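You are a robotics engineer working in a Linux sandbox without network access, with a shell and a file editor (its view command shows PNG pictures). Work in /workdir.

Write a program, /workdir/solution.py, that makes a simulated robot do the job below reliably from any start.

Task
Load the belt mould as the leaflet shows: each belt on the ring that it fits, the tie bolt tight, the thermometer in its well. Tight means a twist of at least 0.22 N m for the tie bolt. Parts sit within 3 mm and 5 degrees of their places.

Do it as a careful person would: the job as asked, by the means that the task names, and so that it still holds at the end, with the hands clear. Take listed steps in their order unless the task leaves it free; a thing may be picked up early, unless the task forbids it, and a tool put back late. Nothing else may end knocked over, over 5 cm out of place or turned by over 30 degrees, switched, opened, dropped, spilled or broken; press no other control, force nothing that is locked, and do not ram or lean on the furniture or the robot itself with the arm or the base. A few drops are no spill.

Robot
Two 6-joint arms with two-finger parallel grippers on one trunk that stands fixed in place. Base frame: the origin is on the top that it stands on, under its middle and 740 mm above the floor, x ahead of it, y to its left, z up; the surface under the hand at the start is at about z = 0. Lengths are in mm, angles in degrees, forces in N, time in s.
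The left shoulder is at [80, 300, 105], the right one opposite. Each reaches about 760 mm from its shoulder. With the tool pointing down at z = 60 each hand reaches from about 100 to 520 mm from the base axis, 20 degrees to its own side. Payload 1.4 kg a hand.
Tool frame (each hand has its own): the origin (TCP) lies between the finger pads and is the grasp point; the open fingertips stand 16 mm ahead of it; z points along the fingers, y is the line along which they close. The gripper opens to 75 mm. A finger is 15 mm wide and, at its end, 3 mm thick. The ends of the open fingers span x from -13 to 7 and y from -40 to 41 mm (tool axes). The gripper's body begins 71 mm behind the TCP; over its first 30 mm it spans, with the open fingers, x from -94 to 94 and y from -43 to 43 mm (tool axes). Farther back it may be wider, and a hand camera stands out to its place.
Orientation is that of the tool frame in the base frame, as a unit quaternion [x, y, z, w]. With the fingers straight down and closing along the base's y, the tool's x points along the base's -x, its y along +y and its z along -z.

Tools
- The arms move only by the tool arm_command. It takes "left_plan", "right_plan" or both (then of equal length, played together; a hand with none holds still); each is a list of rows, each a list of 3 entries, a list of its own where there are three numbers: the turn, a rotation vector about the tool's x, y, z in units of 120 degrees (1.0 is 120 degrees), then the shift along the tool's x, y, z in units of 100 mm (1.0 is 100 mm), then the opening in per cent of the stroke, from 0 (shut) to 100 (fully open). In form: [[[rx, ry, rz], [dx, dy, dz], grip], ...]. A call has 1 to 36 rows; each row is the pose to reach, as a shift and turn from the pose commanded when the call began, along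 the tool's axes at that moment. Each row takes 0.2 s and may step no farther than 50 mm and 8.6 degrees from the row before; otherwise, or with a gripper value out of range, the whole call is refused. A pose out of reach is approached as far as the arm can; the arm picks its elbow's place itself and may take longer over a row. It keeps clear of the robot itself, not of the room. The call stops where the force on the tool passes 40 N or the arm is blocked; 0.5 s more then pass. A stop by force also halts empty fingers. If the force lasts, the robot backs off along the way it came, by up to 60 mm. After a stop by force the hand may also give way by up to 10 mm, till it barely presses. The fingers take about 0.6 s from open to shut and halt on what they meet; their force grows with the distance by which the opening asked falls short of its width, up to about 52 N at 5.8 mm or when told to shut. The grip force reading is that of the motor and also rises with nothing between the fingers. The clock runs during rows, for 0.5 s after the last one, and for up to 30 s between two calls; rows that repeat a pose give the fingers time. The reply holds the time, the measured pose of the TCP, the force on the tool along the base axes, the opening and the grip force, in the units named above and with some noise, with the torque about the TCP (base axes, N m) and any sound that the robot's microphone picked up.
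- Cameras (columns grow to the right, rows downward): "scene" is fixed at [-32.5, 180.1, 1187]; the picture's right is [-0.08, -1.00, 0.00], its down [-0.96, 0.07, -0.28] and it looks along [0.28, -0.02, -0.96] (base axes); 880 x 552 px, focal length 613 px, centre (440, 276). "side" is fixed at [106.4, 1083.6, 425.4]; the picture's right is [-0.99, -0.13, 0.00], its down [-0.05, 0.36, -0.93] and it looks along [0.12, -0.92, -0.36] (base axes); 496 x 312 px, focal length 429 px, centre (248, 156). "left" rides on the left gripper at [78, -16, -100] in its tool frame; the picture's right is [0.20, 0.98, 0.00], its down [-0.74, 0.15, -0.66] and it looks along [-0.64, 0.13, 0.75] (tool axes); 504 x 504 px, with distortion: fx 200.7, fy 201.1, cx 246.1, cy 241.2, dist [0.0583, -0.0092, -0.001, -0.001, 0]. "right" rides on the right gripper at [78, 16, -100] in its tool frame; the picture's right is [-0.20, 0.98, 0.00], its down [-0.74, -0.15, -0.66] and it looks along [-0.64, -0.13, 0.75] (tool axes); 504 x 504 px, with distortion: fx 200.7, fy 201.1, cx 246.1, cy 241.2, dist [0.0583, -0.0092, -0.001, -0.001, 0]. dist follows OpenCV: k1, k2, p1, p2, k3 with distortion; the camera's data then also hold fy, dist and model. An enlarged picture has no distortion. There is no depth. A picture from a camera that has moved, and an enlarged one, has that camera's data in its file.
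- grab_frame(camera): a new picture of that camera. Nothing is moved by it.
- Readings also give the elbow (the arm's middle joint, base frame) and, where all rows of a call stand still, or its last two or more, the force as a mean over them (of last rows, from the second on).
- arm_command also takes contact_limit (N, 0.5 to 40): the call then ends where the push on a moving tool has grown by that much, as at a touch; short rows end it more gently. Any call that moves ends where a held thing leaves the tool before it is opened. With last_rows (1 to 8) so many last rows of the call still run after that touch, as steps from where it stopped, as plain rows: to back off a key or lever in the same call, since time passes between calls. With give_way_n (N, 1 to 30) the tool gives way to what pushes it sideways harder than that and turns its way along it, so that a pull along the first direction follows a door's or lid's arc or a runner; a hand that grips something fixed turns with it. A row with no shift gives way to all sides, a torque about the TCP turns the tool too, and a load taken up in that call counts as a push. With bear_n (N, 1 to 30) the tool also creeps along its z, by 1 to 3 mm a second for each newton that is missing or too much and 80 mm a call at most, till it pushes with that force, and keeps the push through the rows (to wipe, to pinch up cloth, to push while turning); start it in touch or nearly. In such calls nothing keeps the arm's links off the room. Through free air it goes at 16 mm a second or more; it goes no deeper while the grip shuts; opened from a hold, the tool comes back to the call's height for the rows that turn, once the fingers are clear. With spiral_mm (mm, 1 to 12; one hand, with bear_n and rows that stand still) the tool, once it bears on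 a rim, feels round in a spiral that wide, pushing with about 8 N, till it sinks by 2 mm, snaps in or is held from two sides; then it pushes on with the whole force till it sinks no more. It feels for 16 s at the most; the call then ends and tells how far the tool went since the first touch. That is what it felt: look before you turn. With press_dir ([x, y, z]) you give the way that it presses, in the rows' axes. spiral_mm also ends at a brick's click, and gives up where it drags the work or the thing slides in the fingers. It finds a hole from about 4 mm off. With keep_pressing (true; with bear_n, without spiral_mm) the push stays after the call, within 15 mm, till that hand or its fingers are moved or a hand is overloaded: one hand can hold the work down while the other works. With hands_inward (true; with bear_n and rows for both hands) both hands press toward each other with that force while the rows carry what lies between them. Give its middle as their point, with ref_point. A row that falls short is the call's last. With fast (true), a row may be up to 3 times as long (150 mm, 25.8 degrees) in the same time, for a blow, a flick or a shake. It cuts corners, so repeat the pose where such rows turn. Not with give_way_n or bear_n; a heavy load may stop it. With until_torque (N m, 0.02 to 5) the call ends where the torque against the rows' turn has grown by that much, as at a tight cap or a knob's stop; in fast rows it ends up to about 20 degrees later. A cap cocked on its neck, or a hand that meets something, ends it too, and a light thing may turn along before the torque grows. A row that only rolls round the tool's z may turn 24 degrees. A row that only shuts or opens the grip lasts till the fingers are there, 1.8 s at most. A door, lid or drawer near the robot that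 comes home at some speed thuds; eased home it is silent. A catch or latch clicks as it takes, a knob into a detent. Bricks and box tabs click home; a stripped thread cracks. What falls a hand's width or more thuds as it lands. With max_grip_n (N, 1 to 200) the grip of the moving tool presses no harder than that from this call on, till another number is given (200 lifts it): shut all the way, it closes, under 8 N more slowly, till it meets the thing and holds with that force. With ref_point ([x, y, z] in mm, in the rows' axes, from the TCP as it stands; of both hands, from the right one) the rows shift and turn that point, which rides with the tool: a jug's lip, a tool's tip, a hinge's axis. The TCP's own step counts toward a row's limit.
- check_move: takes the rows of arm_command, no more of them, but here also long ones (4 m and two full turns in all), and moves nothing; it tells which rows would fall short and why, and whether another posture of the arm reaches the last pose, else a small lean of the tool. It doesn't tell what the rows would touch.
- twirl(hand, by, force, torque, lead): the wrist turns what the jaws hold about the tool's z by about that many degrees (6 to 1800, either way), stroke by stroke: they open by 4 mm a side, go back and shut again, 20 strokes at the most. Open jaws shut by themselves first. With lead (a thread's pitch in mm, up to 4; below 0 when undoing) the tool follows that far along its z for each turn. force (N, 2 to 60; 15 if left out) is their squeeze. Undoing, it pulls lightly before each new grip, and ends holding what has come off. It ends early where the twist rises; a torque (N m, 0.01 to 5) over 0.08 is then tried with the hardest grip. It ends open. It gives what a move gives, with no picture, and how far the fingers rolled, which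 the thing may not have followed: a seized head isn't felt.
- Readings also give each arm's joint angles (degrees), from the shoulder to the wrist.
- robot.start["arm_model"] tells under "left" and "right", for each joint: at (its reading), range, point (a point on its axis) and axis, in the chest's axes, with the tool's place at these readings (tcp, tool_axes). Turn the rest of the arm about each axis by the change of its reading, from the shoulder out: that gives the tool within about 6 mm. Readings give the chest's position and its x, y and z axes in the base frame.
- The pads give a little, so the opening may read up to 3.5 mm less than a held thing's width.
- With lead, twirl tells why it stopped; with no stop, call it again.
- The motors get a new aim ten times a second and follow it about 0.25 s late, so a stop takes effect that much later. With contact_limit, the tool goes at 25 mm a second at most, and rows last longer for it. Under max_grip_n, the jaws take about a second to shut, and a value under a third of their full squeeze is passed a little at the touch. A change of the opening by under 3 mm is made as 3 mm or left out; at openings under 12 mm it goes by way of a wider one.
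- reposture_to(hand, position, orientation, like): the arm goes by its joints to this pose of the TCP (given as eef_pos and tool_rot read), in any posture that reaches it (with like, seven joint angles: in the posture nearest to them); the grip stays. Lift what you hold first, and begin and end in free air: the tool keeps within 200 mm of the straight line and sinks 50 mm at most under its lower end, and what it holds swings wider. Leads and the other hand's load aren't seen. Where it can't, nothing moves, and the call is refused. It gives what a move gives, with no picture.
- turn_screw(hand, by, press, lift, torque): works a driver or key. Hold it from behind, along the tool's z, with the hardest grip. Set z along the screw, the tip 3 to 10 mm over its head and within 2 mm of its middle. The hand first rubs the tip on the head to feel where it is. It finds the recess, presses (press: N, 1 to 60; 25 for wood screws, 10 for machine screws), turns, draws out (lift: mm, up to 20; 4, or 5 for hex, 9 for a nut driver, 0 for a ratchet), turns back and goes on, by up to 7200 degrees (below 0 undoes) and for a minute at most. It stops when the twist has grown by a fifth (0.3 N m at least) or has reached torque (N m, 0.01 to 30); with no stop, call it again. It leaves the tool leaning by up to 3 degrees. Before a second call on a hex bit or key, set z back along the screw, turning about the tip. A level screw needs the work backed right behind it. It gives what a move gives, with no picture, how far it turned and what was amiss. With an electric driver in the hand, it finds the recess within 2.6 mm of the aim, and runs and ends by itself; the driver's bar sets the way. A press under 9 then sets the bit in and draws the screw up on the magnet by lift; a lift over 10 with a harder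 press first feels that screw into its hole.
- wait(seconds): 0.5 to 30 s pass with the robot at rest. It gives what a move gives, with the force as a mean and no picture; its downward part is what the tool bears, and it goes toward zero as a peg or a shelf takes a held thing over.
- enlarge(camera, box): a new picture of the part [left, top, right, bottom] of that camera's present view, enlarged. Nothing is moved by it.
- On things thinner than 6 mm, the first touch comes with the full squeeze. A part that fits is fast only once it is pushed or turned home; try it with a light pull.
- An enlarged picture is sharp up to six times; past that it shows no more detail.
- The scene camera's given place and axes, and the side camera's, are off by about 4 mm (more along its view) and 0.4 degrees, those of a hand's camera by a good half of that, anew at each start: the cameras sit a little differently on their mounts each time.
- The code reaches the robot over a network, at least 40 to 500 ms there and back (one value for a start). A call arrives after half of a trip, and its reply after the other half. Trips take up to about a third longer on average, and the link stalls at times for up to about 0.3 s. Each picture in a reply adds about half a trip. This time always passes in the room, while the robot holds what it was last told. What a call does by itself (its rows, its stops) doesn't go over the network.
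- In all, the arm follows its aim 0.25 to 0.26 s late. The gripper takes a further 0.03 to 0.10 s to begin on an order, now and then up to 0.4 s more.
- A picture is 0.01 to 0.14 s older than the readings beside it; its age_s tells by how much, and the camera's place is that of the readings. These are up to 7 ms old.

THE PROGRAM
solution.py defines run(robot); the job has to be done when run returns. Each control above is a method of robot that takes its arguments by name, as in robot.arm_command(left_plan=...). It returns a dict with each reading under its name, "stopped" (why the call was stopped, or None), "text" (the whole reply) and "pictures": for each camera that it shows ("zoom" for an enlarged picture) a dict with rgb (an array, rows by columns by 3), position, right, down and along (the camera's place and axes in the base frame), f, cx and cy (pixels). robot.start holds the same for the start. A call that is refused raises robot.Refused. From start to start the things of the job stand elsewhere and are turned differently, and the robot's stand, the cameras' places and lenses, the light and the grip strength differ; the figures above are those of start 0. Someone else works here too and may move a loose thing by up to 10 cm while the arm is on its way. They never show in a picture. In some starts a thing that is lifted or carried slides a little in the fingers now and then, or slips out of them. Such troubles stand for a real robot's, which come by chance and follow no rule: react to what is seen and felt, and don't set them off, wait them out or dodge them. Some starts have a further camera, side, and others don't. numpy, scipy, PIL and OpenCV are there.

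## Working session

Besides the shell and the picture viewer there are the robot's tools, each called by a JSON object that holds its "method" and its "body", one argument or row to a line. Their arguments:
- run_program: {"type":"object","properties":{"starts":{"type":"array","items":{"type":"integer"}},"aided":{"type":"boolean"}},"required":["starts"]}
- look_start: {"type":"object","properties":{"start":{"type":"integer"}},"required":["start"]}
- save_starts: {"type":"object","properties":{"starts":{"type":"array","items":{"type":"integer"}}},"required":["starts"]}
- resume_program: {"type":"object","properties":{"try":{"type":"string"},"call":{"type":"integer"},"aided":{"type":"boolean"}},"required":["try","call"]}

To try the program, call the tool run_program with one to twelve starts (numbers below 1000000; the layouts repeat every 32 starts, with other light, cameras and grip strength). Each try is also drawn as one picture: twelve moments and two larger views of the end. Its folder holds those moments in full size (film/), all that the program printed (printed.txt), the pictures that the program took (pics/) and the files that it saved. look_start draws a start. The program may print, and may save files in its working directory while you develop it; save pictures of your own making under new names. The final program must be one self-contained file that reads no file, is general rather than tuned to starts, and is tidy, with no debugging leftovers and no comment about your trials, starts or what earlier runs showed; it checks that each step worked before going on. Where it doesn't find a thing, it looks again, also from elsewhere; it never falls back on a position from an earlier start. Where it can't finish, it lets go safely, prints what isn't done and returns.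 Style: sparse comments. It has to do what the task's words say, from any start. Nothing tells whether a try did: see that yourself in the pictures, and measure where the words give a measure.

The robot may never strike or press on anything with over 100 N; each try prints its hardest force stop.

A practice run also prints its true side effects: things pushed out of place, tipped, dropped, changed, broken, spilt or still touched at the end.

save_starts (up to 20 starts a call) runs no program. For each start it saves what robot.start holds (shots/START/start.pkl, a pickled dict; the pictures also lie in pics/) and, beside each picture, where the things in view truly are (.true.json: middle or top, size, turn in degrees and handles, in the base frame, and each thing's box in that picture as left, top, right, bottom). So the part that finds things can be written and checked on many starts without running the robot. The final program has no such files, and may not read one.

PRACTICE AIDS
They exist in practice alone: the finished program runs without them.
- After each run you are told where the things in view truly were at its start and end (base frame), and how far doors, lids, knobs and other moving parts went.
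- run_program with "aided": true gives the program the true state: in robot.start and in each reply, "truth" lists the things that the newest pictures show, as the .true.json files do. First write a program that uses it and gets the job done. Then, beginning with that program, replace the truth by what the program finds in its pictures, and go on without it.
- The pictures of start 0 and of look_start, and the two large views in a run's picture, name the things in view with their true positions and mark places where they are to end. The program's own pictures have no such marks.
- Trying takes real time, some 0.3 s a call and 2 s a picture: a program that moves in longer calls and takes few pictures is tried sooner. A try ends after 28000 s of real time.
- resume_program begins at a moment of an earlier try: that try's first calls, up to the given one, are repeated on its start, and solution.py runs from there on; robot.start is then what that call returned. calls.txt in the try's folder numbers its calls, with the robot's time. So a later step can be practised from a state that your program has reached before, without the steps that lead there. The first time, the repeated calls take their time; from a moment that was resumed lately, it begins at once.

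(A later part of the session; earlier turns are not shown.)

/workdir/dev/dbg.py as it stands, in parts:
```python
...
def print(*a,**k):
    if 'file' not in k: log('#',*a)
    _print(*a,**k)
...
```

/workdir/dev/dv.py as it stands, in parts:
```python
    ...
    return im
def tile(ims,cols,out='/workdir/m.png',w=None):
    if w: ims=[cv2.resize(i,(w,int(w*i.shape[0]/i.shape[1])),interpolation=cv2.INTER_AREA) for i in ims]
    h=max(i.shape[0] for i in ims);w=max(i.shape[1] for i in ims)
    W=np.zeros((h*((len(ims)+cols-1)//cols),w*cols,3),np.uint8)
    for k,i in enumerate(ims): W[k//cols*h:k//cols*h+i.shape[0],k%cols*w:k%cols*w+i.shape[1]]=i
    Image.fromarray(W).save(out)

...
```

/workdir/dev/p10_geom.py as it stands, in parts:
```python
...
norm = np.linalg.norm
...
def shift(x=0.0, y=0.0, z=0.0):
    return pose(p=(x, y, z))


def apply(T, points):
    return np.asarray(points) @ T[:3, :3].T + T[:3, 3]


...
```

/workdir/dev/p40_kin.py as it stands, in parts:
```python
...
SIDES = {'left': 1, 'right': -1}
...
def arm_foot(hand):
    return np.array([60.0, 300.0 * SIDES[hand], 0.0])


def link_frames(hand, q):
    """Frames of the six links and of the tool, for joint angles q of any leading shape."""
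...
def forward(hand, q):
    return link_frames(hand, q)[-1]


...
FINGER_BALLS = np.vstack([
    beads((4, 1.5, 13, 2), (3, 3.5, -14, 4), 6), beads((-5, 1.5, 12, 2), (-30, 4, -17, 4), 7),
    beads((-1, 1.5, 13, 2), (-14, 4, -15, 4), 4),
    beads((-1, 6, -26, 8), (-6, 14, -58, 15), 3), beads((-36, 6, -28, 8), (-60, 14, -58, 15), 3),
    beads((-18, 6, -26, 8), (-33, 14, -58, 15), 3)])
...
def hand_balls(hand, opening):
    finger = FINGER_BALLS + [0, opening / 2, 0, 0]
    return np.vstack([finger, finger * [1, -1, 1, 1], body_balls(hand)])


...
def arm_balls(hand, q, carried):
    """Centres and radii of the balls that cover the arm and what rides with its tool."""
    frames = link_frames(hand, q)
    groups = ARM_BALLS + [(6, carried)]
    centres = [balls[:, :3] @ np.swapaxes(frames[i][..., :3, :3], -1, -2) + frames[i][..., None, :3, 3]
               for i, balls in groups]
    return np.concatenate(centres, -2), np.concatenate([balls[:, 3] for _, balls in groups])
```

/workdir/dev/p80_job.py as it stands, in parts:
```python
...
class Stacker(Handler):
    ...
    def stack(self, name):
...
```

```bash
cd /workdir && cat > dev/t25.py <<'E'
from dv import *
import re,collections
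D=pickle.load(open('/workdir/runs/031_start0/guard.pkl','rb'))
hb={h:hand_balls(h,40) for h in SIDES}
lab=['upper']*7+['fore']*5+['w3']*2+['w5']*3+['fing']*(2*len(FINGER_BALLS))+['body']*9+['cam']*4
def events(kind):
    for k,qs,text in D:
        if k!=kind: continue
        m=[(int(a),b,float(c)) for a,b,c in re.findall(r'\(row (\d+): ([^;]*); short by ([\d.]+)',text)]
        if not m: yield qs,None;continue
        i,w,s=min(m)
        if 'meet' in w and i>9: yield qs,i-1
if __name__=='__main__':
  print(collections.Counter((k,(re.findall(r'\(row \d+: ([^;]*)',t)+['ok'])[0]) for k,_,t in D))
  res=collections.defaultdict(list)
  for qs,i in events('other'):
    q=qs[-1 if i is None else i-1]
    c,r=arm_balls('left',q[0],hb['left']);d,s=arm_balls('right',q[1],hb['right'])
    G=cdist(c,d)-r[:,None]-s;a,b=np.unravel_index(G.argmin(),G.shape)
    res[tuple(sorted((lab[a],lab[b])))].append(int(G.min()) if i else 'free%d'%G.min())
  for k,v in res.items(): print(k,sorted(v,key=str))
  res=collections.defaultdict(list)
  for qs,i in events('own'):
    q=qs[-1 if i is None else i-1]
    c,r=arm_balls('left',q[0],hb['left'])
    d=np.vstack([c[:7],[60,300,25],[60,300,65]]);s=np.r_[r[:7],50,50]
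    G=(cdist(c,d)-r[:,None]-s)[12:];a,b=np.unravel_index(G.argmin(),G.shape)
    res[lab[a+12],'up%d'%b if b<7 else 'foot'].append(int(G.min()) if i else 'f%d'%G.min())
  for k,v in sorted(res.items()): print(k,sorted(v,key=str))
E
cd dev; python t25.py
```

```text
Counter({('own', "the arm would meet the robot's body"): 112, ('mast', 'ok'): 107, ('other', 'the arm would meet the other arm'): 70, ('other', 'ok'): 61, ('own', 'ok'): 28, ('mast', 'the arm would meet the other arm'): 25, ('other', "the arm would meet the robot's body"): 9, ('mast', "the arm would meet the robot's body"): 7, ('mast', 'joint 4 at its end (1 is at the shoulder)'): 1})
('fing', 'upper') [-1, 0, 1, 16, 16, 20, 23, 38, 5, 64, 7, 8, 'free-16', 'free-20']
('cam', 'w5') [9]
('fing', 'fing') [-4, 'free-15', 'free-15', 'free-16', 'free-16', 'free-16', 'free-17', 'free-17', 'free-18']
('fore', 'fore') [11, 'free-18']
('cam', 'fing') [0, 'free-15', 'free-16', 'free-17', 'free-21', 'free-21']
('body', 'upper') [18, 26, 36, 36, 4, 45, 7, 9, 'free-17', 'free-21', 'free-23']
('fing', 'w3') [23, 6, 7, 'free-16', 'free-17', 'free-17', 'free-18', 'free-19', 'free-23']
('cam', 'upper') [-11, -12, -12, -3, -6, -6, -9, 17, 21, 'free-16', 'free-17', 'free-17', 'free-19', 'free-21']
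('cam', 'w3') [-11, 14, 14, 23, 'free-20']
('fing', 'fore') [11, 13, 13, 15, 31, 5, 'free-20', 'free-21']
('body', 'w3') [17, 24, 33, 6]
('body', 'fing') [-10, -5, -7, 10, 19, 4, 'free-15', 'free-15', 'free-15', 'free-15', 'free-16', 'free-16', 'free-17', 'free-17', 'free-18', 'free-18', 'free-22']
('fing', 'w5') [0, 'free-15', 'free-16', 'free-16', 'free-17', 'free-17', 'free-18', 'free-19', 'free-21']
('upper', 'w3') [0, 1, 10, 27, 3, 46]
('cam', 'cam') [-5, 'free-17', 'free-18']
('cam', 'fore') [-3, 5, 'free-16']
('body', 'cam') ['free-18', 'free-19', 'free-21']
('fore', 'w3') [12, 19, 29, 9, 95, 'free-16', 'free-22', 'free-25']
('body', 'fore') [33, 80, 84]
('body', 'body') [3]
('body', 'up0') [11, 12, 12, 13, 13, 17, 19, 19, 2, 3, 31, 5, 52, 'f-5', 'f14', 'f9']
('cam', 'foot') [-2, 20, 8, 'f3']
('cam', 'up0') [-2, -2, -3, -3, -4, -4, -5, -5, -5, -6, -6, -6, -6, -7, -7, -7, -7, -8, -8, -9, 0, 0, 0, 1, 13, 15, 17, 2, 3, 32, 33, 63, 7, 9, 'f10', 'f11', 'f2', 'f3', 'f4', 'f4', 'f4', 'f5']
('cam', 'up1') [-10, -10, -10, -10, -10, -11, -11, -12, -12, -12, -13, -2, -2, -3, -3, -5, -6, -6, -6, -6, -7, -7, -8, 0, 20, 25, 30, 41, 5, 6, 'f-15', 'f0', 'f3']
('cam', 'up2') [-5, 16, 37, 39, 'f-15', 'f-15', 'f-5', 'f-8', 'f6']
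('cam', 'up3') ['f4', 'f6']
('fing', 'foot') [-1, 49, 60]
('fing', 'up0') [-3, 0, 1, 10, 11, 12, 12, 12, 16, 17, 17, 20, 33, 33, 4, 48, 49, 54, 56, 7, 7, 71, 8, 'f11']
('w3', 'up0') ['f11', 'f5']
('w5', 'up0') [-8, 31, 'f-11', 'f10', 'f14']
```

```bash
cd /workdir/dev && cat > t26.py <<'E'
from t25 import *
import matplotlib;matplotlib.use('Agg');import matplotlib.pyplot as plt
fig,ax=plt.subplots(2,3,figsize=(13,8))
pts={'tip':(0,0,14),'cam':(86,-16,-108),'bodyc':(-44,0,-90)}
for kind in('own','mast'):
 for qs,i in events(kind):
  if kind=='mast' and (i is None or 1): continue
  q=qs[-1 if i is None else i-1][0];T=forward('left',q)
  for k,(n,p) in enumerate(pts.items()):
    P=apply(T,p)-arm_foot('left');c='g' if i is None else 'r'
    ax[0,k].plot(P[0],P[1],c+'.');ax[1,k].plot(np.hypot(P[0],P[1]),P[2],c+'.');ax[0,k].set_title(n)
for a in ax.flat: a.set_aspect('equal');a.grid()
plt.tight_layout();plt.savefig('/workdir/m.png',dpi=75)
E
python t26.py 2>&1 | tail -1; python -c "import torch" 2>&1 | tail -1; python -c "import jax" 2>&1 | tail -1; python -c "import mujoco" 2>&1 | tail -1
```

```text
ModuleNotFoundError: No module named 'matplotlib'
ModuleNotFoundError: No module named 'torch'
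ModuleNotFoundError: No module named 'jax'
```

```bash
cd /workdir/dev && cat > t26.py <<'E'
from dv import *
import re
from scipy.optimize import least_squares
def load():
    B=[];F=[]
    for f in glob.glob('/workdir/runs/*/guard.pkl'):
      for k,qs,text in pickle.load(open(f,'rb')):
        m=[(int(a),b,float(c),h) for h,a,b,c in re.findall(r'(left|right) hand would fall short: [^(]*\(row (\d+): ([^;]*); short by ([\d.]+)',text)]
        if not m: F+=[qs[-1],qs[-6]];continue
        i,w,s,h=min(m);i-=1
        if 'meet' not in w or i<10: continue
        a=h=='right';step=norm(forward(h,qs[i,int(a)])[:3,3]-forward(h,qs[i-1,int(a)])[:3,3])
        B.append((qs[i]+(qs[i-1]-qs[i])*min(s/step,3),'other' in w,h))
    return B,np.array(F)
def segd(a,b,c,d):
    u,v,w=b-a,d-c,a-c
    A,Bb,C,Dd,E=(u*u).sum(-1)+1e-9,(u*v).sum(-1),(v*v).sum(-1)+1e-9,(u*w).sum(-1),(v*w).sum(-1)
    s=np.clip((Bb*E-C*Dd)/np.maximum(A*C-Bb*Bb,1e-9),0,1);t=np.clip((Bb*s+E)/C,0,1);s=np.clip((Bb*t-Dd)/A,0,1)
    return norm(w+s[...,None]*u-t[...,None]*v,axis=-1)
# frame (-1 static), a, b, r
M=[(-1,(0,0,10),(0,0,60),50),(-1,(0,-70,5),(0,70,5),35),(0,(20,0,0),(20,0,41),50),(1,(0,0,0),(0,0,264),50),(2,(0,0,0),(55,0,55),42),(2,(55,0,55),(245,0,60),42),(3,(0,0,0),(74,0,0),42),(3,(74,0,0),(74,0,50),42),(5,(10,0,0),(60,0,0),38),
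   (6,(0,22,10),(-40,30,-60),12),(6,(-76,-30,-86),(-76,30,-86),20),(6,(-22,-30,-86),(-22,30,-86),20),(6,(86,-16,-108),(10,-8,-125),20),(6,(0,-22,10),(-40,-30,-60),12)]
fr=np.array([m[0] for m in M]);P0=np.array([[*m[1],*m[2],m[3]] for m in M],float)
def frames(qs):
    out=[]
    for k,h in enumerate(SIDES):
        L=link_frames(h,qs[:,k]);L=L+[np.tile(shift(*arm_foot(h)),(len(qs),1,1))];out.append(np.stack([L[f] for f in fr],1))
    return out
def caps(Fr,P):
    o=[]
    for k in (0,1):
        m=np.array([1,1-2*k,1]);o.append([np.einsum('ncij,cj->nci',Fr[k][...,:3,:3],P[:,s]*m)+Fr[k][...,:3,3] for s in (slice(0,3),slice(3,6))])
    return o
def gapsof(Fr,P):
    (a,b),(c,d)=caps(Fr,P);r=P[:,6]
    G=segd(a[:,:,None],b[:,:,None],c[:,None],d[:,None])-r[:,None]-r
    hi,lo=fr>=3,fr<=1
    own=[segd(x[:,hi,None],y[:,hi,None],x[:,None,lo],y[:,None,lo])-r[hi,None]-r[lo] for x,y in((a,b),(c,d))]
    return G.min((1,2)),own[0].min((1,2)),own[1].min((1,2))
if __name__=='__main__':
    B,F=load();print(len(B),len(F));FB=frames(np.array([b[0] for b in B]));FF=frames(F)
    oth=np.array([b[1] for b in B])
    def res(p):
        P=p.reshape(P0.shape);g=np.min(gapsof(FB,P),0);f=np.min(gapsof(FF,P),0)
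        return np.r_[g,np.minimum(f,0),(P-P0).ravel()*0.08]
    r=least_squares(res,P0.ravel(),loss='soft_l1',f_scale=2,max_nfev=40)
    P=r.x.reshape(P0.shape);np.set_printoptions(precision=0)
    for f,p in zip(fr,P): print(f,p)
    g=r.fun[:len(B)];print('other',np.percentile(g[oth],[0,5,25,50,75,90,95,100]),'own',np.percentile(g[~oth],[0,5,25,50,75,90,95,100]),'free',np.percentile(r.fun[len(B):len(B)+len(F)],[0,2,5,10]))
    np.save('guardP.npy',P)
E
time python t26.py
```

```text
218 392
-1 [-8.  8. 12. -1.  0. 60. 37.]
-1 [ 15. -89.  57.   3.  86.  17.  31.]
0 [25.  0. 17. 22.  2. 48. 46.]
1 [  9.   1.   2. -14.   3. 294.  45.]
2 [-2.  6.  2. 53.  8. 57. 26.]
2 [ 24. -67.  62. 225. -13.  85.  28.]
3 [-197.   54. -189.  122.   47.   67.    6.]
3 [ 63. -17.   8.  19.   9.  90.  17.]
5 [24. 22. 27. 57.  4. -7.  5.]
6 [ 19.  49.  32. -42.  50. -60.  -5.]
6 [-98. -49. -62. -60.  50. -67.   2.]
6 [-30. -60. -87.   4.  60. -69.  -1.]
6 [  88.  -13. -109.   11.  -18. -119.    5.]
6 [ -2. -55.  22. -63. -30. -43.  -6.]
other [-12.  -2.  -0.   0.   1.   5.   8.  17.] own [-5. -1. -0. -0. -0. -0.  0.  2.] free [-7. -2. -0. -0.]
real	1m15.340s
user	1m11.587s
sys	0m7.479s
```

```bash
cd /workdir/dev && cat > t27.py <<'E'
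from t26 import *
from scipy.optimize import minimize
B,F=load();QB=np.array([b[0] for b in B]);oth=np.array([b[1] for b in B])
# frame, centre, radius
S=[(-1,(0,0,30),50),(-1,(0,65,15),30),(-1,(0,-65,15),30)]+[(1,(0,0,z),50) for z in (0,53,106,158,211,264)]+[(2,(20,0,50),45),(2,(85,0,58),42),(2,(140,0,60),42),(2,(195,0,60),42),(2,(245,0,60),42),(3,(60,0,0),40),(3,(74,0,50),40),(5,(35,0,0),38),
  (6,(0,22,0),14),(6,(0,-22,0),14),(6,(-25,25,-40),25),(6,(-25,-25,-40),25),(6,(-70,28,-85),28),(6,(-70,-28,-85),28),(6,(-20,28,-85),28),(6,(-20,-28,-85),28),(6,(78,-16,-108),22),(6,(35,-10,-118),20)]
fr=np.array([s[0] for s in S]);C=np.array([s[1] for s in S],float);R0=np.array([s[2] for s in S],float)
grp=np.array([0,1,1,2,3,3,3,3,4,5,6,6,6,7,8,9,10,11,11,12,12,13,13,14,14,15,16])
def dist(Q):
    c=[]
    for k,h in enumerate(SIDES):
        L=link_frames(h,Q[:,k])+[np.tile(shift(*arm_foot(h)),(len(Q),1,1))];T=np.stack([L[f] for f in fr],1)
        c.append(np.einsum('ncij,cj->nci',T[...,:3,:3],C*[1,1-2*k,1])+T[...,:3,3])
    o=norm(c[0][:,:,None]-c[1][:,None],axis=-1);w=np.minimum(*[norm(x[:,:,None]-x[:,None],axis=-1) for x in c])
    w[:,~((fr>=3)[:,None]&(fr<=1))]=999
    return o,w
DB,DF=dist(QB),dist(F)
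def gp(D,r): return [(d-r[:,None]-r).min((1,2)) for d in D]
def res(x):
    r=R0+x[grp];g=np.minimum(*gp(DB,r));f=np.minimum(*gp(DF,r))
    return np.r_[np.where(g>0,4*g,g),0.7*np.minimum(f,0),0.5*x]
x=least_squares(res,np.zeros(17),loss='soft_l1',f_scale=4).x;r=R0+x[grp]
np.set_printoptions(precision=0);print([(s[0],s[1],round(v)) for s,v in zip(S,r)])
o,w=gp(DB,r);g=np.minimum(o,w);p=[0,5,25,50,75,90,95,98,100]
print('other',np.percentile(g[oth],p),'own',np.percentile(g[~oth],p),'free',np.percentile(np.minimum(*gp(DF,r)),p))
for i in np.argsort(-g)[:8]: print(round(g[i]),oth[i],B[i][2],QB[i].ravel())
E
python t27.py
```

```text
[(-1, (0, 0, 30), 50), (-1, (0, 65, 15), 72), (-1, (0, -65, 15), 72), (1, (0, 0, 0), 60), (1, (0, 0, 53), 56), (1, (0, 0, 106), 56), (1, (0, 0, 158), 56), (1, (0, 0, 211), 56), (1, (0, 0, 264), 75), (2, (20, 0, 50), 91), (2, (85, 0, 58), 60), (2, (140, 0, 60), 60), (2, (195, 0, 60), 60), (2, (245, 0, 60), 38), (3, (60, 0, 0), 48), (3, (74, 0, 50), 52), (5, (35, 0, 0), 42), (6, (0, 22, 0), 8), (6, (0, -22, 0), 8), (6, (-25, 25, -40), 17), (6, (-25, -25, -40), 17), (6, (-70, 28, -85), 30), (6, (-70, -28, -85), 30), (6, (-20, 28, -85), 29), (6, (-20, -28, -85), 29), (6, (78, -16, -108), 16), (6, (35, -10, -118), 14)]
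other [-31. -25. -12.  -3.   2.   8.   9.  13.  20.] own [-52. -26. -13.  -6.  -1.   7.  63.  87. 112.] free [-87. -28.  -4.  42. 122. 144. 159. 170. 174.]
112 False left [-88. -13. 119.  59.   5. -54. -30. -28.  97.  33.   0.   0.]
105 False left [-71.   6. 118.  42. -33.  -7. -30. -28.  97.  33.   0.   0.]
89 False left [-82. -20. 144.   9. -10.  44. -30. -28.  97.  33.   0.   0.]
85 False left [-74.  -4. 121.  48. -36.  38. -30. -28.  97.  33.   0.   0.]
82 False left [-88.  17. 100.  74.  13.  24. -30. -28.  97.  33.   0.   0.]
80 False left [-75.   1. 146. -39.   5. -32. -30. -28.  97.  33.   0.   0.]
64 False left [-85. -26. 134.  30. -11.  10. -30. -28.  97.  33.   0.   0.]
59 False left [-84. -26. 148.   8. -10.  36. -30. -28.  97.  33.   0.   0.]
```

```bash
cd /workdir && ls && wc -l dev/p*.py dev/dbg.py && cat mk
```

```text
__pycache__
dev
lg
m.png
m2.png
mk
mont.py
pics
runs
shots
solution.py
start0
summ.py
vv
    93 dev/p10_geom.py
   192 dev/p20_shapes.py
   312 dev/p30_view.py
   174 dev/p35_find.py
   108 dev/p40_kin.py
   245 dev/p50_arm.py
   188 dev/p60_cell.py
   198 dev/p70_plan.py
   258 dev/p75_handle.py
    77 dev/p80_job.py
   156 dev/p85_rods.py
   124 dev/p90_run.py
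   119 dev/dbg.py
  2244 total
#!/bin/bash
cd /workdir; if [ -z "$1" ]; then cat dev/p[0-9]*.py > solution.py; else cat dev/p[0-9]*.py dev/dbg.py dev/$1.py > solution.py; fi; python -m pyflakes solution.py 2>/dev/null | head; python -m py_compile solution.py
```

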